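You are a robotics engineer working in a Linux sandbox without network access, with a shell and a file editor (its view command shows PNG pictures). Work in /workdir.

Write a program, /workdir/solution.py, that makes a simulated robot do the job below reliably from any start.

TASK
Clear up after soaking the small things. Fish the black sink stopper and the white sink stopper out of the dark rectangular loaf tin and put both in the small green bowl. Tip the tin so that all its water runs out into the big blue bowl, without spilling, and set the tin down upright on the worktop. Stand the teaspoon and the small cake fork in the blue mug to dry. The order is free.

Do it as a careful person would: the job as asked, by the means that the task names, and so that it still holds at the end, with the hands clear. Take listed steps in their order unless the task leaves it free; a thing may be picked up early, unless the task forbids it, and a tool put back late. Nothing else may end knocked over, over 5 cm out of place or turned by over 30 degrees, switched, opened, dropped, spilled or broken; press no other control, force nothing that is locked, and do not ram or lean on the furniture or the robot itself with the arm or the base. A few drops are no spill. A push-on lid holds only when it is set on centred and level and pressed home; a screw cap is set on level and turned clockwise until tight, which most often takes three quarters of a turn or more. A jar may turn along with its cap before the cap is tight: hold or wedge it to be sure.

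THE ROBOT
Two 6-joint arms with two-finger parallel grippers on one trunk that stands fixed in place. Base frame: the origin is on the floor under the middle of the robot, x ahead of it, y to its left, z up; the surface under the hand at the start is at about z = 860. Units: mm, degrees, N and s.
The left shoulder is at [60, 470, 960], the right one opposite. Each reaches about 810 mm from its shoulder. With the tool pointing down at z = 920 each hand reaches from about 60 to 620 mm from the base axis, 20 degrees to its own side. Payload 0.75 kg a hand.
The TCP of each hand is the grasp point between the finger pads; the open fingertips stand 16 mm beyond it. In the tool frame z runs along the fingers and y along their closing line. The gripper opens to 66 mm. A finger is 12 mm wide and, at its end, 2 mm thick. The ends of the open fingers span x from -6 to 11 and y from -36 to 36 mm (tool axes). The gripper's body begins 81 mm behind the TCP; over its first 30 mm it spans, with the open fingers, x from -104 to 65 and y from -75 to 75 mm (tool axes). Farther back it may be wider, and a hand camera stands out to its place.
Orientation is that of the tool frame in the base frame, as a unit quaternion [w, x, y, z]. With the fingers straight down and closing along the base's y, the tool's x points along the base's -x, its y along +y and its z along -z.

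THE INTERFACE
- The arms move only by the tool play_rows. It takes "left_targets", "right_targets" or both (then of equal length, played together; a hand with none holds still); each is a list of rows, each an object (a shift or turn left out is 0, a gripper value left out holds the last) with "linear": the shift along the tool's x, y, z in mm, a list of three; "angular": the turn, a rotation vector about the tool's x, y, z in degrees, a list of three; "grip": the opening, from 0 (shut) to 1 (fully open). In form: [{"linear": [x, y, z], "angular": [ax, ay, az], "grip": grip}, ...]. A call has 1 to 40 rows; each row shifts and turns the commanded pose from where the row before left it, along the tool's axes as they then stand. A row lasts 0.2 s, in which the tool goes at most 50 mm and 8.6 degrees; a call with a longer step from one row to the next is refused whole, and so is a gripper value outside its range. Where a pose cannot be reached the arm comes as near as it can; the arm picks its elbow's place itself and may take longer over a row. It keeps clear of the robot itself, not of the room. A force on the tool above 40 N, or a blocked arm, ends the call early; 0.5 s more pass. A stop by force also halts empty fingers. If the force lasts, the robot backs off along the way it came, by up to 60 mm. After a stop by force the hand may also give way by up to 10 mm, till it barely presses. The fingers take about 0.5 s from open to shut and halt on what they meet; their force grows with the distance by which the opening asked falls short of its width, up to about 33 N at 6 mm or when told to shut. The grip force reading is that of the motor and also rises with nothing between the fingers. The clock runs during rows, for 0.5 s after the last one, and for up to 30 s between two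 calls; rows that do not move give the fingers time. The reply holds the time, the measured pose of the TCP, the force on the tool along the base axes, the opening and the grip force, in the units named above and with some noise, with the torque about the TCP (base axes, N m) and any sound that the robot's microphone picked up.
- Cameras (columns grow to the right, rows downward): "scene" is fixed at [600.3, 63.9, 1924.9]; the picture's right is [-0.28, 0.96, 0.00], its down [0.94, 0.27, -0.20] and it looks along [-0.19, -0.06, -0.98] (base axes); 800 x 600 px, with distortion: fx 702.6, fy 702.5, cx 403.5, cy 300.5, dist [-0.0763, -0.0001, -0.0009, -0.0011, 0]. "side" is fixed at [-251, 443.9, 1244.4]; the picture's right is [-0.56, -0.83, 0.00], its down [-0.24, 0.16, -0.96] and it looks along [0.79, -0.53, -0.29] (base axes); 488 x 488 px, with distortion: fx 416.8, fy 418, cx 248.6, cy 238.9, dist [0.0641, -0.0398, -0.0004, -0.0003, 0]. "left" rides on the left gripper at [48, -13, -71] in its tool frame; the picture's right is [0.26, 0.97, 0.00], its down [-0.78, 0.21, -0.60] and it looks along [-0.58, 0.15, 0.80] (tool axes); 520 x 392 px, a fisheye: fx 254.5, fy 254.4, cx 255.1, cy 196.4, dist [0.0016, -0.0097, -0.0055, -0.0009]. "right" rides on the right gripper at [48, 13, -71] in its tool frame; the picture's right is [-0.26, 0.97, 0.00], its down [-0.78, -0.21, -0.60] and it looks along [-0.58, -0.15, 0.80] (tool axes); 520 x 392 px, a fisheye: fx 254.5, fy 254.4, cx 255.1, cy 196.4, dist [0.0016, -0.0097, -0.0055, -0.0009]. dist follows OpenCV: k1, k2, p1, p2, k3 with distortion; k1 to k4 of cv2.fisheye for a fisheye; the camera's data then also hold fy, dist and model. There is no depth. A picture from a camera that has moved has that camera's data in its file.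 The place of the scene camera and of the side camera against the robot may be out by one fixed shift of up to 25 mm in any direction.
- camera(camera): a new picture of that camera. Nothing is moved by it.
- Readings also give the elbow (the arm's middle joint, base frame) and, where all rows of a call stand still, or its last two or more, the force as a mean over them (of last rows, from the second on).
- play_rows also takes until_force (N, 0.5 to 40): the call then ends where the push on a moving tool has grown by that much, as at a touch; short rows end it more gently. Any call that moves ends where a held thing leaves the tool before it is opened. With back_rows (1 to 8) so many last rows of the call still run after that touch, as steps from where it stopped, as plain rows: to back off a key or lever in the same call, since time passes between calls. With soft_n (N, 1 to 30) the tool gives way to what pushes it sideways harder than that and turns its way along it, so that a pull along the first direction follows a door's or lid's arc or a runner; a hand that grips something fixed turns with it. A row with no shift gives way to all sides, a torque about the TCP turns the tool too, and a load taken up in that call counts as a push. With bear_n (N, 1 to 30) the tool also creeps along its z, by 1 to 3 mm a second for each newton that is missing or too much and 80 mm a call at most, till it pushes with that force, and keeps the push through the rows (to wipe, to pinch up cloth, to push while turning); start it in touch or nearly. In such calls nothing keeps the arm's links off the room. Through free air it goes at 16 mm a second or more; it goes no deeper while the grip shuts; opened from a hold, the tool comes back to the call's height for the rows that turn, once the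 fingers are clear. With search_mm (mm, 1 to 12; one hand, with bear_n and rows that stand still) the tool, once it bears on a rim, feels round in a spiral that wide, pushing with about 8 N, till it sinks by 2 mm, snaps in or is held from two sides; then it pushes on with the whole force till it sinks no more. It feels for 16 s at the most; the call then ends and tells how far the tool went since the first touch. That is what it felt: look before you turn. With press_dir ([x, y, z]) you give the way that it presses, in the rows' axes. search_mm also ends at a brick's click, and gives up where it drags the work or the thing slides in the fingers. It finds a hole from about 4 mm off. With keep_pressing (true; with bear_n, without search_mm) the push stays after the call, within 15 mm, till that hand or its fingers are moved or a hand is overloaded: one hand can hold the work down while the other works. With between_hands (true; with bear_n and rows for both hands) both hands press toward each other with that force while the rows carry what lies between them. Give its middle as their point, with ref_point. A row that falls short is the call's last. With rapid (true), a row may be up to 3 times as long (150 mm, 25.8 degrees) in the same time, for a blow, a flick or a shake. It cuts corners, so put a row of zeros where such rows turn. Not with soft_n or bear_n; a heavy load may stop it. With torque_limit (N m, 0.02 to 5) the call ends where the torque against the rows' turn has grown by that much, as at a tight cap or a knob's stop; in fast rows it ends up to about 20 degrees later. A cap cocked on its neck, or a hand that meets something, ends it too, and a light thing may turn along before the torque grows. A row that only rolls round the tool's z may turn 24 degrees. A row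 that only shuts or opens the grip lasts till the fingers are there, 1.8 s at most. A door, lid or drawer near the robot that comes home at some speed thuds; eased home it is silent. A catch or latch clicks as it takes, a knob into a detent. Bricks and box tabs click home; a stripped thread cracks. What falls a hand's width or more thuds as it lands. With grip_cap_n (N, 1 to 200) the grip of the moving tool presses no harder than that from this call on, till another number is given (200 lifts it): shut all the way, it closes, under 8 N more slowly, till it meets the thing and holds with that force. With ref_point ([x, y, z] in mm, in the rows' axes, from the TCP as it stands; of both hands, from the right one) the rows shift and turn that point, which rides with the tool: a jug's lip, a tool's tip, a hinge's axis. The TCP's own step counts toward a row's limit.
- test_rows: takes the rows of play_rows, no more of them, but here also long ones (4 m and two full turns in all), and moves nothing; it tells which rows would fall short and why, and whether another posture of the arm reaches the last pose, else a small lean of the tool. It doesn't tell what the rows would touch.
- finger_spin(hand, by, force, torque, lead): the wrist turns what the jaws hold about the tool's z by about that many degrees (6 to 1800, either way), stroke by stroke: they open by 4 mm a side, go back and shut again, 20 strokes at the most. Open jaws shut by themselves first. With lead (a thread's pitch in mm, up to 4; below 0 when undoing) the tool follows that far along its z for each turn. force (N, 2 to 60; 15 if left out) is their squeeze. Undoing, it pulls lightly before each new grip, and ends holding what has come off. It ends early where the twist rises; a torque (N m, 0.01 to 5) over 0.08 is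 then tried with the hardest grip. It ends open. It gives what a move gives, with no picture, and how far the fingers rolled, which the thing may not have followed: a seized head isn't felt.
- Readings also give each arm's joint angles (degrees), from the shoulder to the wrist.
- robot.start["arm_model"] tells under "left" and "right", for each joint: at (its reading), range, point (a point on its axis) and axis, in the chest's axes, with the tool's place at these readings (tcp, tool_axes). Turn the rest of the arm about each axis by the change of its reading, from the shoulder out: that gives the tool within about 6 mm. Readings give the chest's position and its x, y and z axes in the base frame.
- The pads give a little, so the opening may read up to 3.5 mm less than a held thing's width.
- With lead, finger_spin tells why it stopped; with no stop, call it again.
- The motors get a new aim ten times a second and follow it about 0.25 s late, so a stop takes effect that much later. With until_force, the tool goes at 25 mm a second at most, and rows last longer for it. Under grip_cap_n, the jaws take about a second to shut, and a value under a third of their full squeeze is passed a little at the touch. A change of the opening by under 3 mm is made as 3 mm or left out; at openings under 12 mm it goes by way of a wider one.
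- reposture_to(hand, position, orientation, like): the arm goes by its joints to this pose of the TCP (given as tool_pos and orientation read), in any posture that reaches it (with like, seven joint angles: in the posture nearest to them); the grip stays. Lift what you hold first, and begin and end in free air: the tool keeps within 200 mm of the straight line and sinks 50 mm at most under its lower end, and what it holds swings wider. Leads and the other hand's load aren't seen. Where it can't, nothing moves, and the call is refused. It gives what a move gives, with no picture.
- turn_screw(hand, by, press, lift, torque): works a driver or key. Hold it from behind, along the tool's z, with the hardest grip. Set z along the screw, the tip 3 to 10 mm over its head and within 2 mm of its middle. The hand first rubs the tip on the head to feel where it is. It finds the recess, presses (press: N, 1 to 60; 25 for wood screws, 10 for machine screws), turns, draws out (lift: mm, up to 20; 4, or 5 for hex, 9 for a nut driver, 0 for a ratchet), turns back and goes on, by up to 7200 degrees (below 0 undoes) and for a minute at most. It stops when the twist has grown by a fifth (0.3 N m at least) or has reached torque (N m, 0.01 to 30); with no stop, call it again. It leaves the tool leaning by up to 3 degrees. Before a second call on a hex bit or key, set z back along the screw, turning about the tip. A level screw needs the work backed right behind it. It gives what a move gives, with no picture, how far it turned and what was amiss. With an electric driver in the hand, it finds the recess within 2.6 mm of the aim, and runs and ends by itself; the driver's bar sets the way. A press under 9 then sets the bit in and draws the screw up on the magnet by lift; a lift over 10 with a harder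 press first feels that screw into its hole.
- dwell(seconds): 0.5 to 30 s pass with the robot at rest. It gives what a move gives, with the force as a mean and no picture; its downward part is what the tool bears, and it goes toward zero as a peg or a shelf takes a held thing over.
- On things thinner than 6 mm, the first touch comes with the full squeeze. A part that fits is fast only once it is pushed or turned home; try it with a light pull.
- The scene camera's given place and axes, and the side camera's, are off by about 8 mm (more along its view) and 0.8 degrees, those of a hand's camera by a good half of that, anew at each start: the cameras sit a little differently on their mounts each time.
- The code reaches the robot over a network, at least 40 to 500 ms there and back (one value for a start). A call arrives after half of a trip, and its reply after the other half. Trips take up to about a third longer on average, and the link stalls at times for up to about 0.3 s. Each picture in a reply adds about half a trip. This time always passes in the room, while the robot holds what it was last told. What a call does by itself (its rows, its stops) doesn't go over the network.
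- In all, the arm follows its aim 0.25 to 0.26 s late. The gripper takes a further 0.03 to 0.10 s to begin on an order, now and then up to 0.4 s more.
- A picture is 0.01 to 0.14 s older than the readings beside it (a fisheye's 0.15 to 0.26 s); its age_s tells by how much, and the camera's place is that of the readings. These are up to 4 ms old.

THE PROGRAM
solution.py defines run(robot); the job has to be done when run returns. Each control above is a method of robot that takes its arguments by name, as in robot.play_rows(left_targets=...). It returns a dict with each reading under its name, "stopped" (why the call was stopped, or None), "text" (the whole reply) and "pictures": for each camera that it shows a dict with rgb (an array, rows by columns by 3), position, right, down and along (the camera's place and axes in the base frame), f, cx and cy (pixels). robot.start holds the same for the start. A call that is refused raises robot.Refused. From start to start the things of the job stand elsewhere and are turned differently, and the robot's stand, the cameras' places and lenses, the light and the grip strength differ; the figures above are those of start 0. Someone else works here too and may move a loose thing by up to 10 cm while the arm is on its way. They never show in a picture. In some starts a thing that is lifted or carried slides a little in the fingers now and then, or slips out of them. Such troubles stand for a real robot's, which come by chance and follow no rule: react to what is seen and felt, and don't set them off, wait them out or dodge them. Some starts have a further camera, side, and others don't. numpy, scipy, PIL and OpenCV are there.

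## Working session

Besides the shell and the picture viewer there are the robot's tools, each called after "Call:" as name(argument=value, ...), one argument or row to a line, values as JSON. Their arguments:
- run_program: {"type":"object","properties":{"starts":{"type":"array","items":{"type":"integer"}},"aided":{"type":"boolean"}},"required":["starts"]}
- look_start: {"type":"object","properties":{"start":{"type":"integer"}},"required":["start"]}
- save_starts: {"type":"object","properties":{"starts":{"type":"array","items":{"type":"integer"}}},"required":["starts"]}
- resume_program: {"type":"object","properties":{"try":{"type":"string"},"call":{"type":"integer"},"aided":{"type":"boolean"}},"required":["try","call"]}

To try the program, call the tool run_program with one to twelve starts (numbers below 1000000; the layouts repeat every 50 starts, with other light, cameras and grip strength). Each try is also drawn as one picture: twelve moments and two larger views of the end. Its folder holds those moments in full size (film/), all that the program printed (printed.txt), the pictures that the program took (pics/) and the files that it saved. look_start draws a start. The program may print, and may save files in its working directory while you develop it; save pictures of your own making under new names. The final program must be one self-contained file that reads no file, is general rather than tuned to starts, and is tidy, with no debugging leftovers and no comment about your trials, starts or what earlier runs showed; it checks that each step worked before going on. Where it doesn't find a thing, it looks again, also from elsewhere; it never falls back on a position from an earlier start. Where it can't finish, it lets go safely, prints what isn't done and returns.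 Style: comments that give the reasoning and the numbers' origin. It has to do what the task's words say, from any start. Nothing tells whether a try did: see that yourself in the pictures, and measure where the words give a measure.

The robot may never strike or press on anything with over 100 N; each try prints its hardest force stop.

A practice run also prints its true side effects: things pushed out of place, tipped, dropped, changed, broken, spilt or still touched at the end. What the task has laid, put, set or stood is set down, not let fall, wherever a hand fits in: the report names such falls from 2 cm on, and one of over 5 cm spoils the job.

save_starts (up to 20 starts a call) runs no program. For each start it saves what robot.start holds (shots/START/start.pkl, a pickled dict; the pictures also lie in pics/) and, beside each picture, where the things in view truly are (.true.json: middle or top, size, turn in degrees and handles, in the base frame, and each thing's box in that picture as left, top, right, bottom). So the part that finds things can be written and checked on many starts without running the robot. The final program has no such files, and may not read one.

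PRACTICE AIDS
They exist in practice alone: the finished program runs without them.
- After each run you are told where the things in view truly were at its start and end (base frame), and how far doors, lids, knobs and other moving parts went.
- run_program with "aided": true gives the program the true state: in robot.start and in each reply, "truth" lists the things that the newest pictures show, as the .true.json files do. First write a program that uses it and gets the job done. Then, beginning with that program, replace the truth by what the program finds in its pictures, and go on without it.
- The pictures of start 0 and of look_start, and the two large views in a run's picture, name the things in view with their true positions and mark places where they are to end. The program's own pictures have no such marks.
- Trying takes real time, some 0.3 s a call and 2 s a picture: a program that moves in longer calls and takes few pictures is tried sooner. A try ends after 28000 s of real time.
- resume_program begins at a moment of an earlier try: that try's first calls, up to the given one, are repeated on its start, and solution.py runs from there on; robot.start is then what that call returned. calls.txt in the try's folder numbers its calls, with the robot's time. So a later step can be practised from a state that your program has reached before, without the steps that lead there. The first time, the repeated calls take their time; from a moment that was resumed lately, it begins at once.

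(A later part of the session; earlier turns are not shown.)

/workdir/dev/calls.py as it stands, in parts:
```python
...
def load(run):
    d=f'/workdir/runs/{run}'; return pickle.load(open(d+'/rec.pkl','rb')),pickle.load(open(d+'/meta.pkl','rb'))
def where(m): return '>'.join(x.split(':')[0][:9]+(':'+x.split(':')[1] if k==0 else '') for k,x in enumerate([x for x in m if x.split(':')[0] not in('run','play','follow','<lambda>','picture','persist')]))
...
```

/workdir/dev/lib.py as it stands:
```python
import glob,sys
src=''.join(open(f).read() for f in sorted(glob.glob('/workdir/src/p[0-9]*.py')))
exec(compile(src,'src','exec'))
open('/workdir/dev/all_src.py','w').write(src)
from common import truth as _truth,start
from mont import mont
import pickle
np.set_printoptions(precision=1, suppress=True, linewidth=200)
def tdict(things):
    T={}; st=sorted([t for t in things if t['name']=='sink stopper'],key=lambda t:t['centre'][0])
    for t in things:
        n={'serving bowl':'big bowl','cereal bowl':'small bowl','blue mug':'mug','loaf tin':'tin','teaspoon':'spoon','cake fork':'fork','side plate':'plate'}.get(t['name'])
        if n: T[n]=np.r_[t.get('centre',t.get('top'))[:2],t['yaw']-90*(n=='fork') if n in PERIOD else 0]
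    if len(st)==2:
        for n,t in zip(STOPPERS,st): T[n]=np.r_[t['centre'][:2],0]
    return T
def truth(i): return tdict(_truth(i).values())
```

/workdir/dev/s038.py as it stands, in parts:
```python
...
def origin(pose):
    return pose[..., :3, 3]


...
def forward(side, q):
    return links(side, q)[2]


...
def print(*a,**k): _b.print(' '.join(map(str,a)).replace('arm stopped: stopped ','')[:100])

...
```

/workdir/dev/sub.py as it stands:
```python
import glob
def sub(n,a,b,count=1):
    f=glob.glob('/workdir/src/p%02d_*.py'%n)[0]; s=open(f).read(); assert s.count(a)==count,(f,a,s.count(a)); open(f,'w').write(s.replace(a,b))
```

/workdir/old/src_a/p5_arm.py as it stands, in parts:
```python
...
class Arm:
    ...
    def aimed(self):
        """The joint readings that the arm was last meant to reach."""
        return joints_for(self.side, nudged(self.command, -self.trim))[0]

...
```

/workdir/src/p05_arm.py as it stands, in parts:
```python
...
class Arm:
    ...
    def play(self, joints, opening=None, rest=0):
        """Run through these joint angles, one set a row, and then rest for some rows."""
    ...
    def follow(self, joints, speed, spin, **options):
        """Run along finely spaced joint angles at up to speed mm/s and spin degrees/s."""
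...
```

Call:
run_program(
  starts=[86,87,88,89,100,101,102,103,104,105,127,122],
  aided=true,
)

```text
start 86: the program ran to its end; ended at 381 s after 193 calls; force stops 0; side effects: none; picture: runs/038_start86/film.png
truly, at the start (base frame, mm): sink stopper middle [530.0, 380.0, 877.0], turned -90.0 degrees; cereal bowl middle [417.0, 162.0, 894.0], turned 165.0 degrees; sink stopper middle [630.0, 380.0, 877.0], turned -90.0 degrees; loaf tin middle [580.0, 380.0, 895.0], turned 0.0 degrees; serving bowl middle [645.0, 170.0, 910.0], turned -90.0 degrees; dark worktop top [710.0, 150.0, 860.0], turned -90.0 degrees; teaspoon middle [421.0, -157.0, 867.0], turned -156.0 degrees; blue mug top [600.0, -10.0, 867.0], turned 0.0 degrees; cake fork middle [540.0, -239.0, 863.0], turned 0.0 degrees; tumbler middle [480.0, -600.0, 906.0], turned -90.0 degrees; kitchen scale tare button middle [574.0, -635.0, 879.0], slid to -0.0 (shut 0.0, open 2.0)
truly, at the end (base frame, mm): sink stopper middle [430.0, 176.0, 884.0], turned -146.0 degrees; cereal bowl middle [417.0, 162.0, 894.0], turned 165.0 degrees; sink stopper middle [402.0, 145.0, 889.0], turned 169.0 degrees; loaf tin middle [591.0, 397.0, 895.0], turned 2.0 degrees; serving bowl middle [645.0, 170.0, 910.0], turned -90.0 degrees; dark worktop top [710.0, 150.0, 860.0], turned -90.0 degrees; teaspoon middle [613.0, 1.0, 928.0], turned -122.0 degrees; blue mug top [600.0, -10.0, 867.0], turned 0.0 degrees; cake fork middle [600.0, 4.0, 926.0], turned -33.0 degrees; tumbler middle [480.0, -600.0, 906.0], turned -90.0 degrees; kitchen scale tare button middle [574.0, -635.0, 879.0], slid to -0.0 (shut 0.0, open 2.0)
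truly, parts that move: kitchen scale tare button slides from 0 (shut) to 2 (open) mm: -0 at the start, -0 to -0 on the way, -0 at the end; toaster browning dial turns from 0 (shut) to 250 (open) degrees: 100 at the start, 100 to 100 on the way, 100 at the end; right base cupboard door turns from 0 (shut) to 108 (open) degrees: 0 at the start, 0 to 0 on the way, 0 at the end; toaster lever slides from 0 (shut) to 76 (open) mm: -0 at the start, -0 to -0 on the way, -0 at the end; toaster cancel button slides from 0 (shut) to 2 (open) mm: -0 at the start, -0 to -0 on the way, -0 at the end; kettle lid turns from 0 (shut) to 82 (open) degrees: -0 at the start, -0 to -0 on the way, -0 at the end; kettle switch turns from 0 (shut) to 14 (open) degrees: 0 at the start, 0 to 0 on the way, 0 at the end
All done.

start 87: the program ran to its end; ended at 423 s after 200 calls; force stops 0; side effects: none; picture: runs/038_start87/film.png
truly, at the start (base frame, mm): sink stopper middle [530.0, 280.0, 877.0], turned -90.0 degrees; cereal bowl middle [409.0, -19.0, 894.0], turned 156.0 degrees; sink stopper middle [630.0, 280.0, 877.0], turned -90.0 degrees; loaf tin middle [580.0, 280.0, 895.0], turned 0.0 degrees; serving bowl middle [645.0, 70.0, 910.0], turned -90.0 degrees; dark worktop top [710.0, 50.0, 860.0], turned -90.0 degrees; teaspoon middle [415.0, -238.0, 867.0], turned 146.0 degrees; blue mug top [600.0, -110.0, 867.0], turned 0.0 degrees; cake fork middle [540.0, -339.0, 863.0], turned 0.0 degrees; tumbler middle [480.0, -700.0, 906.0], turned -90.0 degrees
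truly, at the end (base frame, mm): sink stopper middle [424.0, -8.0, 884.0], turned -163.0 degrees; cereal bowl middle [409.0, -19.0, 894.0], turned 156.0 degrees; sink stopper middle [388.0, -31.0, 889.0], turned -82.0 degrees; loaf tin middle [583.0, 296.0, 895.0], turned 1.0 degrees; serving bowl middle [645.0, 70.0, 910.0], turned -90.0 degrees; dark worktop top [710.0, 50.0, 860.0], turned -90.0 degrees; teaspoon middle [611.0, -96.0, 929.0], turned -122.0 degrees; blue mug top [600.0, -110.0, 867.0], turned 0.0 degrees; cake fork middle [610.0, -105.0, 927.0], turned -29.0 degrees; tumbler middle [480.0, -700.0, 906.0], turned -90.0 degrees
truly, parts that move: kitchen scale tare button slides from 0 (shut) to 2 (open) mm: -0 at the start, -0 to -0 on the way, -0 at the end; toaster browning dial turns from 0 (shut) to 250 (open) degrees: 100 at the start, 100 to 100 on the way, 100 at the end; right base cupboard door turns from 0 (shut) to 108 (open) degrees: 0 at the start, 0 to 0 on the way, 0 at the end; toaster lever slides from 0 (shut) to 76 (open) mm: -0 at the start, -0 to -0 on the way, -0 at the end; toaster cancel button slides from 0 (shut) to 2 (open) mm: -0 at the start, -0 to -0 on the way, -0 at the end; kettle lid turns from 0 (shut) to 82 (open) degrees: -0 at the start, -0 to -0 on the way, -0 at the end; kettle switch turns from 0 (shut) to 14 (open) degrees: 0 at the start, 0 to 0 on the way, 0 at the end
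white stopper: the white stopper isn't where it was
All done.

start 88: the program ran to its end; ended at 533 s after 235 calls; force stops 0; side effects: none; picture: runs/038_start88/film.png
truly, at the start (base frame, mm): sink stopper middle [480.0, 330.0, 877.0], turned -90.0 degrees; cereal bowl middle [350.0, 72.0, 894.0], turned 88.0 degrees; sink stopper middle [580.0, 330.0, 877.0], turned -90.0 degrees; loaf tin middle [530.0, 330.0, 895.0], turned 0.0 degrees; serving bowl middle [595.0, 120.0, 910.0], turned -90.0 degrees; dark worktop top [660.0, 100.0, 860.0], turned -90.0 degrees; teaspoon middle [394.0, -123.0, 867.0], turned -30.0 degrees; blue mug top [550.0, -60.0, 867.0], turned 0.0 degrees; cake fork middle [490.0, -289.0, 863.0], turned 0.0 degrees; tumbler middle [430.0, -650.0, 906.0], turned -90.0 degrees
truly, at the end (base frame, mm): sink stopper middle [365.0, 82.0, 884.0], turned -129.0 degrees; cereal bowl middle [350.0, 72.0, 894.0], turned 88.0 degrees; sink stopper middle [331.0, 56.0, 887.0], turned 168.0 degrees; loaf tin middle [521.0, 343.0, 895.0], turned 0.0 degrees; serving bowl middle [595.0, 120.0, 910.0], turned -90.0 degrees; dark worktop top [660.0, 100.0, 860.0], turned -90.0 degrees; teaspoon middle [572.0, -57.0, 931.0], turned -173.0 degrees; cake fork middle [563.0, -51.0, 928.0], turned -91.0 degrees; tumbler middle [430.0, -650.0, 906.0], turned -90.0 degrees
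truly, parts that move: toaster browning dial turns from 0 (shut) to 250 (open) degrees: 100 at the start, 100 to 100 on the way, 100 at the end; kitchen scale tare button slides from 0 (shut) to 2 (open) mm: -0 at the start, -0 to -0 on the way, -0 at the end; right base cupboard door turns from 0 (shut) to 108 (open) degrees: 0 at the start, 0 to 0 on the way, 0 at the end; toaster lever slides from 0 (shut) to 76 (open) mm: -0 at the start, -0 to -0 on the way, -0 at the end; toaster cancel button slides from 0 (shut) to 2 (open) mm: -0 at the start, -0 to -0 on the way, -0 at the end; kettle lid turns from 0 (shut) to 82 (open) degrees: -0 at the start, -0 to -0 on the way, -0 at the end; kettle switch turns from 0 (shut) to 14 (open) degrees: 0 at the start, 0 to 0 on the way, 0 at the end; top drawer slides from 0 (shut) to 595 (open) mm: 0 at the start, 0 to 0 on the way, 0 at the end
tin: it has slipped out of the left hand
tin: it has slid in the fingers
All done.

start 89: the program ran to its end; ended at 439 s after 194 calls; force stops 0; side effects: none; picture: runs/038_start89/film.png
truly, at the start (base frame, mm): sink stopper middle [480.0, 330.0, 877.0], turned -90.0 degrees; cereal bowl middle [366.0, 97.0, 894.0], turned 100.0 degrees; sink stopper middle [580.0, 330.0, 877.0], turned -90.0 degrees; loaf tin middle [530.0, 330.0, 895.0], turned 0.0 degrees; serving bowl middle [595.0, 120.0, 910.0], turned -90.0 degrees; dark worktop top [660.0, 100.0, 860.0], turned -90.0 degrees; teaspoon middle [458.0, -124.0, 867.0], turned -97.0 degrees; blue mug top [550.0, -60.0, 867.0], turned 0.0 degrees; cake fork middle [490.0, -289.0, 863.0], turned 0.0 degrees; tumbler middle [430.0, -650.0, 906.0], turned -90.0 degrees; kitchen scale tare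 button middle [524.0, -685.0, 879.0], slid to -0.0 (shut 0.0, open 2.0)
truly, at the end (base frame, mm): sink stopper middle [381.0, 107.0, 884.0], turned -141.0 degrees; cereal bowl middle [366.0, 97.0, 894.0], turned 100.0 degrees; sink stopper middle [351.0, 81.0, 889.0], turned 169.0 degrees; loaf tin middle [533.0, 346.0, 895.0], turned 1.0 degrees; serving bowl middle [595.0, 120.0, 910.0], turned -90.0 degrees; dark worktop top [660.0, 100.0, 860.0], turned -90.0 degrees; teaspoon middle [547.0, -41.0, 926.0], turned -124.0 degrees; blue mug top [550.0, -55.0, 867.0], turned -2.0 degrees; cake fork middle [574.0, -54.0, 933.0], turned -89.0 degrees; tumbler middle [430.0, -650.0, 906.0], turned -90.0 degrees; kitchen scale tare button middle [524.0, -685.0, 879.0], slid to -0.0 (shut 0.0, open 2.0)
truly, parts that move: kitchen scale tare button slides from 0 (shut) to 2 (open) mm: -0 at the start, -0 to -0 on the way, -0 at the end; toaster browning dial turns from 0 (shut) to 250 (open) degrees: 100 at the start, 100 to 100 on the way, 100 at the end; right base cupboard door turns from 0 (shut) to 108 (open) degrees: 0 at the start, 0 to 0 on the way, 0 at the end; toaster lever slides from 0 (shut) to 76 (open) mm: -0 at the start, -0 to -0 on the way, -0 at the end; toaster cancel button slides from 0 (shut) to 2 (open) mm: -0 at the start, -0 to -0 on the way, -0 at the end; kettle lid turns from 0 (shut) to 82 (open) degrees: -0 at the start, -0 to -0 on the way, -0 at the end; kettle switch turns from 0 (shut) to 14 (open) degrees: 0 at the start, 0 to 0 on the way, 0 at the end
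All done.

start 100: the program ran to its end; ended at 417 s after 195 calls; force stops 0; side effects: none; picture: runs/038_start100/film.png
truly, at the start (base frame, mm): sink stopper middle [480.0, 330.0, 877.0], turned -90.0 degrees; cereal bowl middle [364.0, 133.0, 894.0], turned 78.0 degrees; sink stopper middle [580.0, 330.0, 877.0], turned -90.0 degrees; loaf tin middle [530.0, 330.0, 895.0], turned 0.0 degrees; serving bowl middle [595.0, 120.0, 910.0], turned -90.0 degrees; dark worktop top [660.0, 100.0, 860.0], turned -90.0 degrees; teaspoon middle [420.0, -183.0, 867.0], turned -72.0 degrees; blue mug top [550.0, -60.0, 867.0], turned 0.0 degrees; cake fork middle [490.0, -289.0, 863.0], turned 0.0 degrees; tumbler middle [430.0, -650.0, 906.0], turned -90.0 degrees; kitchen scale tare button middle [524.0, -685.0, 879.0], slid to -0.0 (shut 0.0, open 2.0)
truly, at the end (base frame, mm): sink stopper middle [378.0, 145.0, 884.0], turned -139.0 degrees; cereal bowl middle [364.0, 133.0, 894.0], turned 78.0 degrees; sink stopper middle [347.0, 118.0, 889.0], turned 176.0 degrees; loaf tin middle [531.0, 348.0, 895.0], turned 0.0 degrees; serving bowl middle [595.0, 120.0, 910.0], turned -90.0 degrees; dark worktop top [660.0, 100.0, 860.0], turned -90.0 degrees; teaspoon middle [565.0, -55.0, 928.0], turned -169.0 degrees; blue mug top [550.0, -60.0, 867.0], turned 0.0 degrees; cake fork middle [556.0, -63.0, 928.0], turned -94.0 degrees; tumbler middle [430.0, -650.0, 906.0], turned -90.0 degrees; kitchen scale tare button middle [524.0, -685.0, 879.0], slid to -0.0 (shut 0.0, open 2.0); kitchen scale middle [610.0, -630.0, 869.0], turned -90.0 degrees
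truly, parts that move: kitchen scale tare button slides from 0 (shut) to 2 (open) mm: -0 at the start, -0 to -0 on the way, -0 at the end; toaster browning dial turns from 0 (shut) to 250 (open) degrees: 100 at the start, 100 to 100 on the way, 100 at the end; right base cupboard door turns from 0 (shut) to 108 (open) degrees: 0 at the start, 0 to 0 on the way, 0 at the end; toaster lever slides from 0 (shut) to 76 (open) mm: -0 at the start, -0 to -0 on the way, -0 at the end; toaster cancel button slides from 0 (shut) to 2 (open) mm: -0 at the start, -0 to -0 on the way, -0 at the end; kettle lid turns from 0 (shut) to 82 (open) degrees: -0 at the start, -0 to -0 on the way, -0 at the end; kettle switch turns from 0 (shut) to 14 (open) degrees: 0 at the start, 0 to 0 on the way, 0 at the end; top drawer slides from 0 (shut) to 595 (open) mm: 0 at the start, 0 to 0 on the way, 0 at the end
All done.

start 101: the program ran to its end; ended at 432 s after 209 calls; force stops 0; side effects: none; picture: runs/038_start101/film.png
truly, at the start (base frame, mm): sink stopper middle [480.0, 330.0, 877.0], turned -90.0 degrees; cereal bowl middle [360.0, 137.0, 894.0], turned 113.0 degrees; sink stopper middle [580.0, 330.0, 877.0], turned -90.0 degrees; loaf tin middle [530.0, 330.0, 895.0], turned 0.0 degrees; serving bowl middle [595.0, 120.0, 910.0], turned -90.0 degrees; dark worktop top [660.0, 100.0, 860.0], turned -90.0 degrees; teaspoon middle [385.0, -170.0, 867.0], turned 161.0 degrees; blue mug top [550.0, -60.0, 867.0], turned 0.0 degrees; cake fork middle [490.0, -289.0, 863.0], turned 0.0 degrees; tumbler middle [430.0, -650.0, 906.0], turned -90.0 degrees; kitchen scale tare button middle [524.0, -685.0, 879.0], slid to -0.0 (shut 0.0, open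 2.0)
truly, at the end (base frame, mm): sink stopper middle [374.0, 150.0, 885.0], turned -108.0 degrees; cereal bowl middle [360.0, 137.0, 894.0], turned 113.0 degrees; sink stopper middle [343.0, 123.0, 889.0], turned 178.0 degrees; loaf tin middle [533.0, 348.0, 895.0], turned 0.0 degrees; serving bowl middle [595.0, 120.0, 910.0], turned -90.0 degrees; dark worktop top [660.0, 100.0, 860.0], turned -90.0 degrees; teaspoon middle [572.0, -52.0, 932.0], turned -151.0 degrees; blue mug top [550.0, -60.0, 867.0], turned 0.0 degrees; cake fork middle [561.0, -61.0, 925.0], turned -91.0 degrees; tumbler middle [430.0, -650.0, 906.0], turned -90.0 degrees; kitchen scale tare button middle [524.0, -685.0, 879.0], slid to -0.0 (shut 0.0, open 2.0)
truly, parts that move: kitchen scale tare button slides from 0 (shut) to 2 (open) mm: -0 at the start, -0 to -0 on the way, -0 at the end; toaster browning dial turns from 0 (shut) to 250 (open) degrees: 100 at the start, 100 to 100 on the way, 100 at the end; right base cupboard door turns from 0 (shut) to 108 (open) degrees: 0 at the start, 0 to 0 on the way, 0 at the end; toaster lever slides from 0 (shut) to 76 (open) mm: -0 at the start, -0 to -0 on the way, -0 at the end; toaster cancel button slides from 0 (shut) to 2 (open) mm: -0 at the start, -0 to -0 on the way, -0 at the end; kettle lid turns from 0 (shut) to 82 (open) degrees: -0 at the start, -0 to -0 on the way, -0 at the end; kettle switch turns from 0 (shut) to 14 (open) degrees: 0 at the start, 0 to 0 on the way, 0 at the end
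spoon: it has slipped out of the right hand
spoon: it isn't seen in the mug
All done.

start 102: the program ran to its end; ended at 473 s after 200 calls; force stops 0; side effects: none; picture: runs/038_start102/film.png
truly, at the start (base frame, mm): sink stopper middle [480.0, 280.0, 877.0], turned -90.0 degrees; cereal bowl middle [360.0, 89.0, 894.0], turned -94.0 degrees; sink stopper middle [580.0, 280.0, 877.0], turned -90.0 degrees; loaf tin middle [530.0, 280.0, 895.0], turned 0.0 degrees; serving bowl middle [595.0, 70.0, 910.0], turned -90.0 degrees; dark worktop top [660.0, 50.0, 860.0], turned -90.0 degrees; teaspoon middle [390.0, -276.0, 867.0], turned 128.0 degrees; blue mug top [550.0, -110.0, 867.0], turned 0.0 degrees; cake fork middle [490.0, -339.0, 863.0], turned 0.0 degrees; tumbler middle [430.0, -700.0, 906.0], turned -90.0 degrees
truly, at the end (base frame, mm): sink stopper middle [375.0, 100.0, 885.0], turned -97.0 degrees; cereal bowl middle [360.0, 89.0, 894.0], turned -95.0 degrees; sink stopper middle [343.0, 75.0, 889.0], turned 138.0 degrees; loaf tin middle [542.0, 295.0, 895.0], turned 1.0 degrees; serving bowl middle [595.0, 70.0, 910.0], turned -90.0 degrees; dark worktop top [660.0, 50.0, 860.0], turned -90.0 degrees; teaspoon middle [567.0, -108.0, 928.0], turned -172.0 degrees; blue mug top [550.0, -110.0, 867.0], turned 0.0 degrees; cake fork middle [557.0, -110.0, 927.0], turned -97.0 degrees; tumbler middle [430.0, -700.0, 906.0], turned -90.0 degrees
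truly, parts that move: toaster browning dial turns from 0 (shut) to 250 (open) degrees: 100 at the start, 100 to 100 on the way, 100 at the end; kitchen scale tare button slides from 0 (shut) to 2 (open) mm: -0 at the start, -0 to -0 on the way, -0 at the end; right base cupboard door turns from 0 (shut) to 108 (open) degrees: 0 at the start, 0 to 0 on the way, 0 at the end; toaster lever slides from 0 (shut) to 76 (open) mm: -0 at the start, -0 to -0 on the way, -0 at the end; toaster cancel button slides from 0 (shut) to 2 (open) mm: -0 at the start, -0 to -0 on the way, -0 at the end; kettle lid turns from 0 (shut) to 82 (open) degrees: -0 at the start, -0 to -0 on the way, -0 at the end; kettle switch turns from 0 (shut) to 14 (open) degrees: 0 at the start, 0 to 0 on the way, 0 at the end
white stopper: the white stopper has moved
All done.

start 103: the program ran to its end; ended at 368 s after 189 calls; force stops 0; side effects: none; picture: runs/038_start103/film.png
truly, at the start (base frame, mm): sink stopper middle [480.0, 330.0, 877.0], turned -90.0 degrees; cereal bowl middle [363.0, 14.0, 894.0], turned -2.0 degrees; sink stopper middle [580.0, 330.0, 877.0], turned -90.0 degrees; loaf tin middle [530.0, 330.0, 895.0], turned 0.0 degrees; serving bowl middle [595.0, 120.0, 910.0], turned -90.0 degrees; dark worktop top [660.0, 100.0, 860.0], turned -90.0 degrees; teaspoon middle [366.0, -102.0, 867.0], turned -2.0 degrees; blue mug top [550.0, -60.0, 867.0], turned 0.0 degrees; cake fork middle [490.0, -289.0, 863.0], turned 0.0 degrees; tumbler middle [430.0, -650.0, 906.0], turned -90.0 degrees
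truly, at the end (base frame, mm): sink stopper middle [379.0, 24.0, 884.0], turned -145.0 degrees; cereal bowl middle [363.0, 14.0, 894.0], turned -2.0 degrees; sink stopper middle [344.0, 3.0, 890.0], turned -161.0 degrees; loaf tin middle [531.0, 345.0, 895.0], turned 0.0 degrees; serving bowl middle [595.0, 120.0, 910.0], turned -90.0 degrees; dark worktop top [660.0, 100.0, 860.0], turned -90.0 degrees; teaspoon middle [558.0, -43.0, 929.0], turned -102.0 degrees; blue mug top [550.0, -60.0, 867.0], turned 0.0 degrees; cake fork middle [553.0, -51.0, 927.0], turned -35.0 degrees; tumbler middle [430.0, -650.0, 906.0], turned -90.0 degrees; kitchen scale middle [610.0, -630.0, 869.0], turned -90.0 degrees
truly, parts that move: kitchen scale tare button slides from 0 (shut) to 2 (open) mm: -0 at the start, -0 to -0 on the way, -0 at the end; toaster browning dial turns from 0 (shut) to 250 (open) degrees: 100 at the start, 100 to 100 on the way, 100 at the end; right base cupboard door turns from 0 (shut) to 108 (open) degrees: 0 at the start, 0 to 0 on the way, 0 at the end; toaster cancel button slides from 0 (shut) to 2 (open) mm: -0 at the start, -0 to -0 on the way, -0 at the end; toaster lever slides from 0 (shut) to 76 (open) mm: -0 at the start, -0 to -0 on the way, -0 at the end; kettle lid turns from 0 (shut) to 82 (open) degrees: -0 at the start, -0 to -0 on the way, -0 at the end; kettle switch turns from 0 (shut) to 14 (open) degrees: 0 at the start, 0 to 0 on the way, 0 at the end
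All done.

start 104: the program ran to its end; ended at 385 s after 191 calls; force stops 0; side effects: none; picture: runs/038_start104/film.png
truly, at the start (base frame, mm): sink stopper middle [430.0, 180.0, 877.0], turned -90.0 degrees; cereal bowl middle [313.0, -1.0, 894.0], turned -100.0 degrees; sink stopper middle [530.0, 180.0, 877.0], turned -90.0 degrees; loaf tin middle [480.0, 180.0, 895.0], turned 0.0 degrees; serving bowl middle [545.0, -30.0, 910.0], turned -90.0 degrees; dark worktop top [610.0, -50.0, 860.0], turned -90.0 degrees; teaspoon middle [328.0, -270.0, 867.0], turned 118.0 degrees; blue mug top [500.0, -210.0, 867.0], turned 0.0 degrees; cake fork middle [440.0, -439.0, 863.0], turned 0.0 degrees; toaster browning dial middle [612.0, 550.0, 898.0], turned to 100.0 degrees (shut 0.0, open 250.0); mug middle [518.0, -210.0, 907.0], turned 0.0 degrees; toaster cancel button middle [615.0, 610.0, 898.0], slid to -0.0 (shut 0.0, open 2.0); tumbler middle [380.0, -800.0, 906.0], turned -90.0 degrees; slice of bread middle [614.0, -361.0, 873.0]; side plate middle [615.0, -360.0, 870.0], turned -90.0 degrees
truly, at the end (base frame, mm): sink stopper middle [327.0, 7.0, 883.0], turned -153.0 degrees; cereal bowl middle [313.0, -1.0, 894.0], turned -100.0 degrees; sink stopper middle [292.0, -10.0, 890.0], turned 163.0 degrees; loaf tin middle [482.0, 195.0, 895.0], turned 0.0 degrees; serving bowl middle [545.0, -30.0, 910.0], turned -90.0 degrees; dark worktop top [610.0, -50.0, 860.0], turned -90.0 degrees; teaspoon middle [515.0, -206.0, 927.0], turned 154.0 degrees; blue mug top [500.0, -210.0, 867.0], turned 0.0 degrees; cake fork middle [499.0, -199.0, 925.0], turned -14.0 degrees; tumbler middle [380.0, -800.0, 906.0], turned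 -90.0 degrees; toaster browning dial middle [612.0, 550.0, 898.0], turned to 100.0 degrees (shut 0.0, open 250.0); kitchen scale tare button middle [474.0, -835.0, 879.0], slid to -0.0 (shut 0.0, open 2.0); toaster cancel button middle [615.0, 610.0, 898.0], slid to -0.0 (shut 0.0, open 2.0)
truly, parts that move: toaster browning dial turns from 0 (shut) to 250 (open) degrees: 100 at the start, 100 to 100 on the way, 100 at the end; toaster cancel button slides from 0 (shut) to 2 (open) mm: -0 at the start, -0 to -0 on the way, -0 at the end; toaster lever slides from 0 (shut) to 76 (open) mm: -0 at the start, -0 to -0 on the way, -0 at the end; kitchen scale tare button slides from 0 (shut) to 2 (open) mm: -0 at the start, -0 to -0 on the way, -0 at the end; kettle switch turns from 0 (shut) to 14 (open) degrees: 0 at the start, 0 to 0 on the way, 0 at the end; right base cupboard door turns from 0 (shut) to 108 (open) degrees: 0 at the start, 0 to 0 on the way, 0 at the end; kettle lid turns from 0 (shut) to 82 (open) degrees: -0 at the start, -0 to -0 on the way, -0 at the end; top drawer slides from 0 (shut) to 595 (open) mm: 0 at the start, 0 to 0 on the way, 0 at the end
All done.

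start 105: the program ran to its end; ended at 419 s after 193 calls; force stops 0; side effects: none; picture: runs/038_start105/film.png
truly, at the start (base frame, mm): sink stopper middle [530.0, 280.0, 877.0], turned -90.0 degrees; cereal bowl middle [450.0, 70.0, 894.0], turned -90.0 degrees; sink stopper middle [630.0, 280.0, 877.0], turned -90.0 degrees; loaf tin middle [580.0, 280.0, 895.0], turned 0.0 degrees; serving bowl middle [645.0, 70.0, 910.0], turned -90.0 degrees; dark worktop top [710.0, 50.0, 860.0], turned -90.0 degrees; teaspoon middle [445.0, -141.0, 867.0], turned -82.0 degrees; blue mug top [553.0, -124.0, 867.0], turned -107.0 degrees; cake fork middle [540.0, -339.0, 863.0], turned 0.0 degrees; tumbler middle [480.0, -700.0, 906.0], turned -90.0 degrees
truly, at the end (base frame, mm): sink stopper middle [463.0, 83.0, 884.0], turned -105.0 degrees; cereal bowl middle [450.0, 70.0, 894.0], turned -90.0 degrees; sink stopper middle [435.0, 53.0, 889.0], turned -165.0 degrees; loaf tin middle [582.0, 291.0, 895.0], turned 2.0 degrees; serving bowl middle [645.0, 70.0, 910.0], turned -90.0 degrees; dark worktop top [710.0, 50.0, 860.0], turned -90.0 degrees; teaspoon middle [571.0, -125.0, 929.0], turned 173.0 degrees; blue mug top [553.0, -124.0, 867.0], turned -107.0 degrees; cake fork middle [562.0, -124.0, 926.0], turned -97.0 degrees; tumbler middle [480.0, -700.0, 906.0], turned -90.0 degrees
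truly, parts that move: toaster browning dial turns from 0 (shut) to 250 (open) degrees: 100 at the start, 100 to 100 on the way, 100 at the end; right base cupboard door turns from 0 (shut) to 108 (open) degrees: 0 at the start, 0 to 0 on the way, 0 at the end; toaster cancel button slides from 0 (shut) to 2 (open) mm: -0 at the start, -0 to -0 on the way, -0 at the end; toaster lever slides from 0 (shut) to 76 (open) mm: -0 at the start, -0 to -0 on the way, -0 at the end; kettle lid turns from 0 (shut) to 82 (open) degrees: -0 at the start, -0 to -0 on the way, -0 at the end; kettle switch turns from 0 (shut) to 14 (open) degrees: 0 at the start, 0 to 0 on the way, 0 at the end; top drawer slides from 0 (shut) to 595 (open) mm: 0 at the start, 0 to 0 on the way, 0 at the end
All done.

start 127: the program ran to its end; ended at 390 s after 193 calls; force stops 0; side effects: none; picture: runs/038_start127/film.png
truly, at the start (base frame, mm): sink stopper middle [480.0, 330.0, 877.0], turned -90.0 degrees; cereal bowl middle [371.0, 88.0, 894.0], turned -87.0 degrees; sink stopper middle [580.0, 330.0, 877.0], turned -90.0 degrees; loaf tin middle [530.0, 330.0, 895.0], turned 0.0 degrees; serving bowl middle [595.0, 120.0, 910.0], turned -90.0 degrees; dark worktop top [660.0, 100.0, 860.0], turned -90.0 degrees; teaspoon middle [419.0, -155.0, 867.0], turned -177.0 degrees; blue mug top [638.0, -58.0, 867.0], turned 1.0 degrees; cake fork middle [490.0, -289.0, 863.0], turned 0.0 degrees; tumbler middle [430.0, -650.0, 906.0], turned -90.0 degrees; kitchen scale tare button middle [524.0, -685.0, 879.0], slid to -0.0 (shut 0.0, open 2.0)
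truly, at the end (base frame, mm): sink stopper middle [383.0, 98.0, 883.0], turned -125.0 degrees; cereal bowl middle [371.0, 88.0, 894.0], turned -87.0 degrees; sink stopper middle [354.0, 73.0, 890.0], turned 175.0 degrees; loaf tin middle [529.0, 348.0, 895.0], turned 1.0 degrees; serving bowl middle [595.0, 120.0, 910.0], turned -90.0 degrees; dark worktop top [660.0, 100.0, 860.0], turned -90.0 degrees; teaspoon middle [652.0, -49.0, 928.0], turned -154.0 degrees; blue mug top [638.0, -58.0, 867.0], turned 1.0 degrees; cake fork middle [646.0, -56.0, 928.0], turned -42.0 degrees; tumbler middle [430.0, -650.0, 906.0], turned -90.0 degrees; kitchen scale tare button middle [524.0, -685.0, 879.0], slid to -0.0 (shut 0.0, open 2.0)
truly, parts that move: kitchen scale tare button slides from 0 (shut) to 2 (open) mm: -0 at the start, -0 to -0 on the way, -0 at the end; toaster browning dial turns from 0 (shut) to 250 (open) degrees: 100 at the start, 100 to 100 on the way, 100 at the end; right base cupboard door turns from 0 (shut) to 108 (open) degrees: 0 at the start, 0 to 0 on the way, 0 at the end; toaster cancel button slides from 0 (shut) to 2 (open) mm: -0 at the start, -0 to -0 on the way, -0 at the end; toaster lever slides from 0 (shut) to 76 (open) mm: -0 at the start, -0 to -0 on the way, -0 at the end; kettle lid turns from 0 (shut) to 82 (open) degrees: -0 at the start, -0 to -0 on the way, -0 at the end; kettle switch turns from 0 (shut) to 14 (open) degrees: 0 at the start, 0 to 0 on the way, 0 at the end
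All done.

start 122: the program ran to its end; ended at 426 s after 191 calls; force stops 0; side effects: none; picture: runs/038_start122/film.png
truly, at the start (base frame, mm): sink stopper middle [530.0, 380.0, 877.0], turned -90.0 degrees; cereal bowl middle [450.0, 170.0, 894.0], turned -90.0 degrees; sink stopper middle [630.0, 380.0, 877.0], turned -90.0 degrees; loaf tin middle [580.0, 380.0, 895.0], turned 0.0 degrees; serving bowl middle [645.0, 170.0, 910.0], turned -90.0 degrees; dark worktop top [710.0, 150.0, 860.0], turned -90.0 degrees; teaspoon middle [458.0, -52.0, 867.0], turned 174.0 degrees; blue mug top [600.0, -10.0, 867.0], turned 0.0 degrees; cake fork middle [540.0, -239.0, 863.0], turned 0.0 degrees; tumbler middle [480.0, -600.0, 906.0], turned -90.0 degrees; kitchen scale tare button middle [574.0, -635.0, 879.0], slid to -0.0 (shut 0.0, open 2.0)
truly, at the end (base frame, mm): sink stopper middle [461.0, 186.0, 885.0], turned -112.0 degrees; cereal bowl middle [450.0, 170.0, 894.0], turned -90.0 degrees; sink stopper middle [435.0, 154.0, 889.0], turned -173.0 degrees; loaf tin middle [582.0, 394.0, 895.0], turned 2.0 degrees; serving bowl middle [645.0, 170.0, 910.0], turned -90.0 degrees; dark worktop top [710.0, 150.0, 860.0], turned -90.0 degrees; teaspoon middle [617.0, -6.0, 928.0], turned -155.0 degrees; blue mug top [600.0, -10.0, 867.0], turned 0.0 degrees; cake fork middle [609.0, 1.0, 927.0], turned -73.0 degrees; tumbler middle [480.0, -600.0, 906.0], turned -90.0 degrees; kitchen scale tare button middle [574.0, -635.0, 879.0], slid to -0.0 (shut 0.0, open 2.0)
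truly, parts that move: kitchen scale tare button slides from 0 (shut) to 2 (open) mm: -0 at the start, -0 to -0 on the way, -0 at the end; toaster browning dial turns from 0 (shut) to 250 (open) degrees: 100 at the start, 100 to 100 on the way, 100 at the end; right base cupboard door turns from 0 (shut) to 108 (open) degrees: 0 at the start, 0 to 0 on the way, 0 at the end; toaster lever slides from 0 (shut) to 76 (open) mm: -0 at the start, -0 to -0 on the way, -0 at the end; toaster cancel button slides from 0 (shut) to 2 (open) mm: -0 at the start, -0 to -0 on the way, -0 at the end; kettle lid turns from 0 (shut) to 82 (open) degrees: -0 at the start, -0 to -0 on the way, -0 at the end; kettle switch turns from 0 (shut) to 14 (open) degrees: 0 at the start, 0 to 0 on the way, 0 at the end; top drawer slides from 0 (shut) to 595 (open) mm: 0 at the start, 0 to 0 on the way, 0 at the end
All done.
```

```bash
cd /workdir/dev; python calls.py 038_start88 85 150 "loaf" | grep -v "find>\|withdraw.*park>swing\|size_up\|close_in" | cut -c1-190 | sed 's/do_chore:1[0-9]*>//; s/empty_tin>//; s/stopped in row.*/STOP/' | sed -E 's/ q \[[^]]*\]//' | head -40; python tips.py 038 | cut -c1-120;  python calls.py 038_start89 140 194 "mug" | grep "bring\|let_go" | cut -c1-190 | sed 's/do_chore:1[0-9]*>//; s/stand_cut>//' | sed -E 's/ q \[[^]]*\]//'
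```

```text
89 take_hold>grip t202 n2 [529,382,898] lag [1,-1,4,-1,0,0] w 3.3 F [-5,1,4] [530 329 896] y0 t1 
90 carry_tin>glide t206 n12 [527,394,962] lag [-2,-1,-18,0,3,0] w 0.0 F [-9,1,-4] [522 319 895] y1 t0 STOP
91 withdraw:1152>park>rise>glide t208 n8 [528,393,1046] lag [1,0,-13,0,1,0] w 0.0 F [-3,0,-9] [522 319 895] y1 t0 
108 take_hold>grip t242 n2 [520,372,898] lag [4,1,6,0,-1,0] w 3.3 F [4,2,8] [522 319 896] y1 t1 
109 carry_tin>glide t246 n13 [519,388,959] lag [-1,-1,-21,0,2,0] w 9.2 F [5,-1,-12] [516 338 906] y1 t14 
110 set_tin_d>lower>glide t248 n4 [522,389,961] lag [1,-2,-14,0,2,0] w 8.9 F [20,-3,-1] [519 340 907] y1 t16 
111 set_tin_d>lower>glide t250 n7 [523,393,948] lag [3,2,-1,0,0,0] w 8.9 F [12,1,3] [520 337 901] y0 t8 
112 set_tin_d>lower>glide t252 n8 [520,390,932] lag [3,2,11,0,-1,0] w 8.9 F [-3,3,10] [517 330 895] y0 t0 
113 set_tin_d>lower>glide t255 n8 [525,387,924] lag [9,-1,28,-1,-4,0] w 7.3 F [-4,3,23] [520 328 895] y-1 t0 
114 set_tin_d>let_go>grip t257 n2 [525,386,923] lag [8,-1,28,-1,-3,0] w 43.6 F [-4,-1,-2] [520 328 895] y-1 t0 
115 set_tin_d>glide t259 n8 [501,403,973] lag [-6,-1,-15,-1,-2,0] w 43.6 F [1,-1,-10] [520 328 895] y-1 t0 
116 withdraw:1152>park>rise>glide t262 n8 [491,409,1067] lag [-10,3,-15,-1,-2,0] w 43.6 F [1,0,-9] [520 328 895] y-1 t0 
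133 take_hold>grip t296 n2 [521,380,898] lag [3,1,6,-1,-5,0] w 3.3 F [6,0,10] [520 328 896] y-1 t2 
134 carry_tin>glide t299 n12 [512,394,958] lag [-8,1,-22,-1,-1,0] w 3.3 F [2,-1,-15] [511 340 953] y0 t2 
135 carry_tin>glide t303 n15 [509,397,1066] lag [-9,3,-22,0,-1,0] w 3.3 F [0,0,-14] [ 508  345 1060] y1 t1 
138 pour_out>carry_tin>glide t311 n29 [425,105,1075] lag [-9,6,-7,1,-4,1] w 3.3 F [-16,16,-14] [ 426   57 1076] y0 t11 
139 pour_out>carry_tin>glide t314 n10 [435,100,1026] lag [-7,2,-3,0,-4,1] w 3.3 F [-1,0,1] [ 436   52 1030] y0 t15 
142 pour_out>carry_tin>glide t319 n13 [434,105,1044] lag [-7,4,-9,1,-4,1] w 3.3 F [-17,9,-12] [ 435   57 1057] y-4 t27 
145 pour_out>carry_tin>glide t324 n18 [436,109,1055] lag [-8,3,-7,1,-4,1] w 3.3 F [-5,1,-3] [ 441   64 1078] y-8 t41 
148 pour_out>carry_tin>glide t330 n18 [447,119,1063] lag [-9,2,-7,1,-4,1] w 3.3 F [-24,8,-10] [ 458   81 1096] y-18 t59 
038_start100 | tr r 22 s  0 t 75 w8 q4  -73 | cr r  0 s  1 t164 w9 q4  -82
038_start101 | tr r 22 s  4 t 77 w8 q4  -85 | cr r -3 s  3 t171 w9 q4  -84
038_start102 | tr r 20 s  2 t 76 w7 q4  -76 | cr r -2 s  2 t164 w9 q4  -87
038_start103 | tr r 19 s  2 t 81 w8 q4   56 | cr r  1 s  2 t164 w9 q4   78
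038_start104 | tr r 20 s  2 t 76 w8 q4  -77 | cr r  0 s  0 t164 w9 q4   83
038_start105 | tr r 22 s  1 t 75 w7 q4  -68 | cr r -8 s  0 t159 w9 q4  -77
038_start122 | tr r 22 s  2 t 80 w7 q4 -141 | cr r  8 s  3 t175 w9 q4 -133
038_start127 | tr r 20 s  2 t 85 w7 q4 -134 | cr r 11 s  3 t175 w9 q4  119
038_start86 | tr r 25 s  3 t 85 w7 q4  127 | cr r 13 s  2 t174 w9 q4  135
038_start87 | tr r 22 s  1 t 76 w8 q4   64 | cr r -5 s  2 t159 w9 q4   75
038_start88 | tr r 19 s  0 t 79 w7 q4  -73 | cr r -2 s  3 t168 w9 q4  -82
038_start89 | tr r 23 s  0 t 85 w7 q4  118 | cr r -7 s  2 t174 w9 q4  -81
spoon 12 [22.1  2.1] [1.6 1.6]
fork 12 [-1.6  2.6] [6.8 1.2]
146 bring>rise>glide t332 n13 [441,-102,1031] lag [2,2,-26,-2,2,0] w 7.0 F [-1,-2,-12] [568 -60 907] y0 t0 
147 bring>swing t337 n18 [542,-87,1127] lag [-3,2,2,-1,-1,1] w 7.0 F [4,1,6] [568 -60 907] y0 t0 
150 bring>close_in>glide t340 n7 [545,-87,1087] lag [0,1,2,-1,0,0] w 7.0 F [4,2,7] [568 -60 907] y0 t0 
153 bring>close_in>glide t344 n9 [545,-89,1020] lag [1,1,2,-1,0,0] w 7.0 F [5,2,6] [568 -60 907] y0 t0 
156 bring>close_in>glide t347 n7 [546,-85,978] lag [0,-3,-5,-1,1,0] w 7.0 F [-16,-8,6] [568 -60 907] y0 t0 
159 let_go>grip t350 n2 [546,-85,979] lag [0,-2,-4,-1,1,0] w 26.3 F [1,0,0] [568 -60 907] y0 t0 
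175 bring>rise>glide t395 n13 [488,-251,1039] lag [3,1,-18,-1,2,0] w 8.9 F [-4,-3,-11] [568 -60 907] y0 t0 
176 bring>swing t404 n40 [549,-60,1106] lag [5,4,-21,-1,1,-1] w 8.9 F [14,18,2] [568 -60 907] y0 t0 
177 bring>swing t405 n1 [549,-60,1106] lag [5,4,-21,-1,1,-1] w 8.9 F [13,17,2] [568 -60 907] y0 t0 
180 bring>close_in>glide t408 n7 [547,-63,1083] lag [1,-1,-2,0,0,0] w 8.9 F [4,6,6] [568 -60 907] y0 t0 
183 bring>close_in>glide t412 n9 [547,-63,1028] lag [2,-1,8,-1,-1,0] w 8.9 F [2,2,8] [568 -58 907] y-1 t0 
186 bring>close_in>glide t416 n8 [550,-58,977] lag [0,0,1,0,0,0] w 8.9 F [-1,0,5] [567 -56 907] y-2 t0 
189 let_go>grip t419 n2 [550,-58,976] lag [0,0,1,0,0,0] w 25.9 F [0,-1,-1] [567 -56 907] y-2 t0 
```

View /workdir/runs/038_start88/film.png

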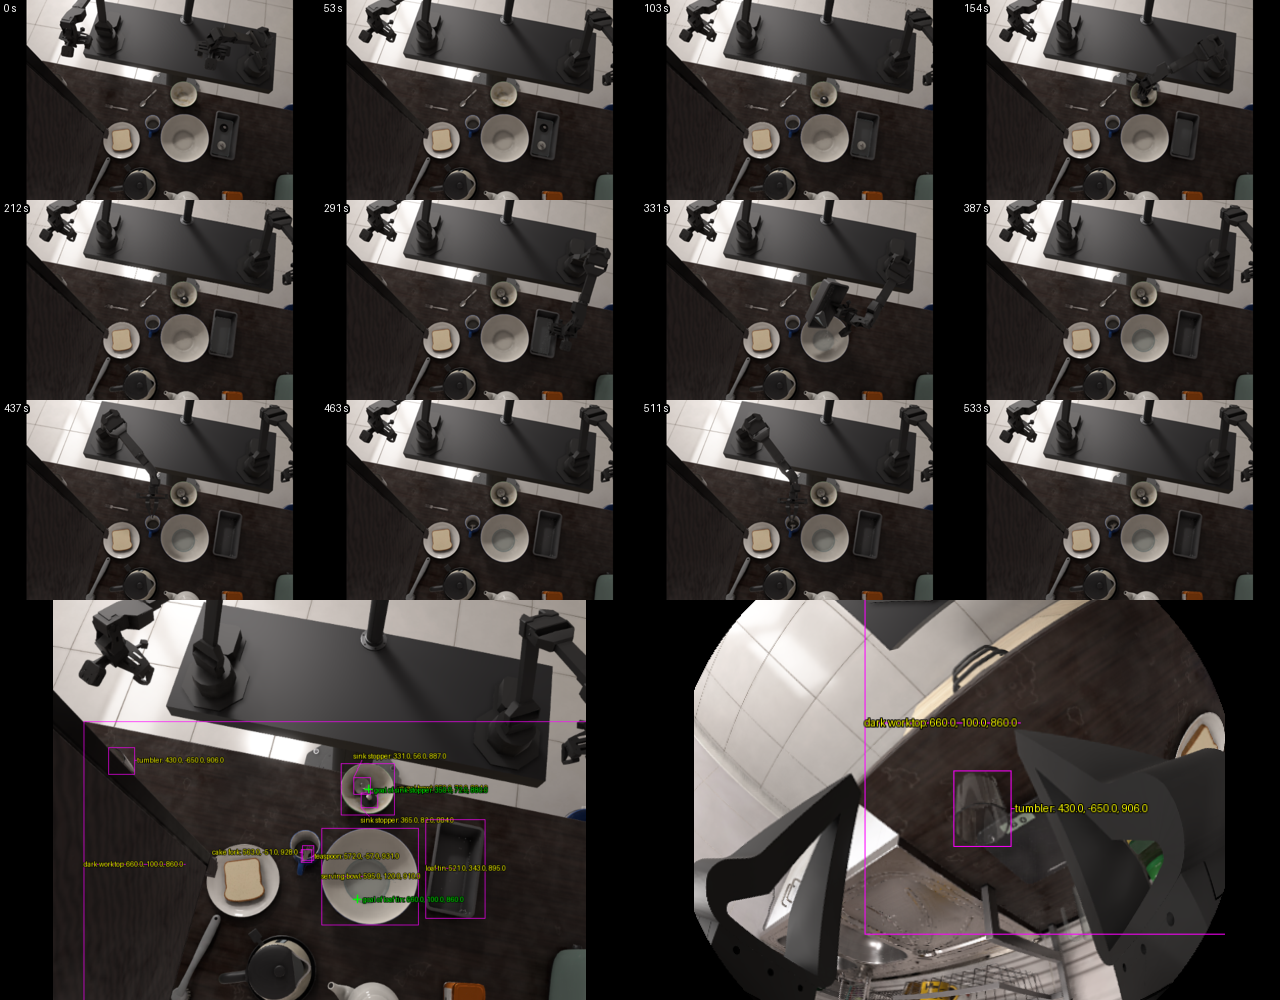

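```bash
cd /workdir/dev; python - <<'EOF'
from calls import *
L,M=load('038_start88')
for i in (90,113,114):
    print(i,[l[:260] for l in L[i][2]['text'].splitlines() if not l.startswith(('left_','right_','chest','t:'))][:4])
cmd=None
for i in range(109,118):
    n,k,r=L[i]
    if n=='play_rows': print(i,r['left_joint angles'],r['left_moment'],len(k['left_targets']),np.round(np.sum([x['linear'] for x in k['left_targets']],0)),np.round(np.sum([x['angular'] for x in k['left_targets']],0),1))
EOF
python calls.py 038_start88 116 175 | grep "swing" | cut -c1-150
```

```text
90 ["left joints allow a turn about the tool's z of: [170.0, -170.0]", 'stopped in row 12 (left hand): the held thing left the tool; the commanded pose is now the measured one']
113 ["left joints allow a turn about the tool's z of: [170.0, -170.0]"]
114 ["left hand out of reach, approached as far as the arm can: row 1 (row 1: the arm can't take that pose from this posture; short by 0.0 mm and 3.0 degrees)", "left joints allow a turn about the tool's z of: [170.0, -170.0]"]
109 [5.1, 15.8, 0.0, 89.9, 13.2, 64.0, 2.0] [0.11, -0.44, 0.14] 13 [-21.  -2. -87.] [ 0.1 -0.9  0.3]
110 [4.9, 14.9, 0.0, 91.2, 13.6, 61.5, 1.3] [0.04, 0.5, -0.07] 4 [-0.  2.  4.] [ 0.3 -2.1  0.3]
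111 [4.5, 14.8, 0.0, 94.3, 14.1, 56.8, -0.2] [0.0, 0.45, -0.14] 7 [ 7.  7. 25.] [-0.1  0.3 -0. ]
112 [4.8, 15.6, 0.0, 96.1, 14.4, 54.7, -0.4] [-0.03, 0.46, -0.1] 8 [ 9.  3. 27.] [-0.1  1.9 -0.1]
113 [4.9, 16.6, 0.0, 96.6, 15.8, 52.4, -2.0] [-0.32, 0.42, -0.15] 8 [ 6.  5. 24.] [0.  1.3 0. ]
114 [4.9, 16.7, 0.0, 96.6, 16.0, 52.5, -2.0] [0.04, -0.36, 0.1] 2 [-0.  0.  0.] [ 0. -0.  0.]
115 [2.4, 8.7, 0.0, 98.2, 16.5, 58.8, -3.1] [-0.07, -0.33, 0.09] 8 [ -9.  -6. -94.] [ 1.1 -2.1  0.2]
116 [1.8, 4.0, 0.0, 86.3, 14.4, 74.5, 1.7] [-0.1, -0.34, 0.06] 8 [-14. -21. -90.] [-0.5 -0.2 -0.6]
117 [-31.3, -29.9, 0.0, 104.4, 3.0, 100.4, -5.8] [0.15, -0.35, 0.03] 11 [ 198.  191. -126.] [-17.7   7.5 -21.8]
117 withdraw:1152>park>swing t265 n11 [244,570,1131] lag [-13,5,-21,-2,-4,0] q [-31,-30,104,3,100,-6] w 65.7 F [10,4,8] 
119 do_chore:1516>empty_tin>size_up>swing t276 n11 [360,373,1102] lag [-14,3,-3,-1,-5,1] q [15,-30,117,6,59,16] w 65.7 F [0,2,8] 
174 do_chore:1522>withdraw>park>swing t387 n11 [242,568,1130] lag [-15,3,-22,-2,-4,1] q [-31,-30,105,3,100,-5] w 66.0 F [10,3,9] 
```

```bash
cd /workdir/dev; python - <<'EOF'
from calls import *
import re,collections
kinds=collections.Counter(); runs=0
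for d in sorted(glob.glob('/workdir/runs/03*')):
    try: L,M=load(d.split('/')[-1])
    except: continue
    runs+=1
    for i,(n,k,r) in enumerate(L[1:],1):
        for l in r['text'].splitlines():
            if l.startswith(('left_','right_','chest','t:')) or 'joints allow' in l: continue
            kinds[re.sub(r'[-\d.]+','#',l)[:110].replace('left','H').replace('right','H')]+=1
            if 'out of reach' in l: print(d[-12:],i,where(M[i])[-40:],re.findall(r'short by[^)]*',l))
print(runs)
for k,v in kinds.most_common(14): print(v,k)
EOF
```

```text
/030_start51 105 empty_tin>set_tin_d>set_down>let_go>grip ['short by 0.0 mm and 3.0 degrees']
/031_start56 107 ore:1407>empty_tin>set_tin_d>let_go>grip ['short by 0.0 mm and 4.0 degrees']
/038_start88 114 ore:1516>empty_tin>set_tin_d>let_go>grip ['short by 0.0 mm and 3.0 degrees']
71
6052 taken
299 stops so far: #, the hardest at # N
10 stopped in row # (H hand): the force on the tool passed its limit at # N (the readings are from after the s
10 stopped in row # (H hand): the held thing H the tool; the commanded pose is now the measured one
8 heard: thud
3 H hand out of reach, approached as far as the arm can: row # (row #: the arm can't take that pose from this
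3 stopped in row # (H hand): the force on the tool passed its limit at # N (the readings are from after the 
2 heard: thud, thud
```

```bash
cd /workdir/dev; cat > ed7.py <<'EOF'
from sub import sub
sub(5,'''    def touch_down(self, pose):''','''    def ease_off(self):
        """Stop pressing, by aiming at where the arm is. Its friction keeps it there."""
        self.trim = np.zeros(6)
        self.follow(self.q[None], speed=60, spin=25)

    def touch_down(self, pose):''')
sub(5,'''        # Fingers that press would scrape as they shut. Friction keeps the arm down without it.
        self.play([self.q])
        self.trim = np.zeros(6)
''','''        self.ease_off()  # fingers that press would scrape as they shut
''')
sub(5,'''                    if np.diff(origin(forward(self.side, np.array([self.command, self.q])))[:, 2]) > 12:
                        return
''','''                    aimed, reached = origin(forward(self.side, np.array([self.command, self.q])))
                    if reached[2] - aimed[2] > 12:
                        self.ease_off()
                        return
''')
EOF
python ed7.py; cat e9.py
```

```text
# take the tin too high once, as if it had slid, and feel that only at a later leg
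_take=Lookout.take_hold; _S={'n':0,'skip':0}
def _th(s,arm,name,widths,balls):
    if name=='tin' and _S['n']==0:
        k=int(s.world.known['tin'][1]+20)//50%3; d=[40,25,25][k]
        _S['n']=1; t=arm.tool; arm.glide(shift(z=12)@t@shift(z=-d)); arm.retrim(); arm.glide(t@shift(z=-d))
        _take(s,arm,name,(0,20),balls); arm.load=carried(inverse(t)@s.world[name],balls); arm.taken_at=t
        _S['skip']=[0,2,5][k]; print('shallow',d,arm.opening,_S['skip'])
    else: _take(s,arm,name,widths,balls)
Lookout.take_hold=_th
_slide=has_slid
def has_slid(arm):
    if _S['skip']>0: _S['skip']-=1; return False
    return _slide(arm)
CHORES={k:v for k,v in CHORES.items() if k not in CUTLERY}
```

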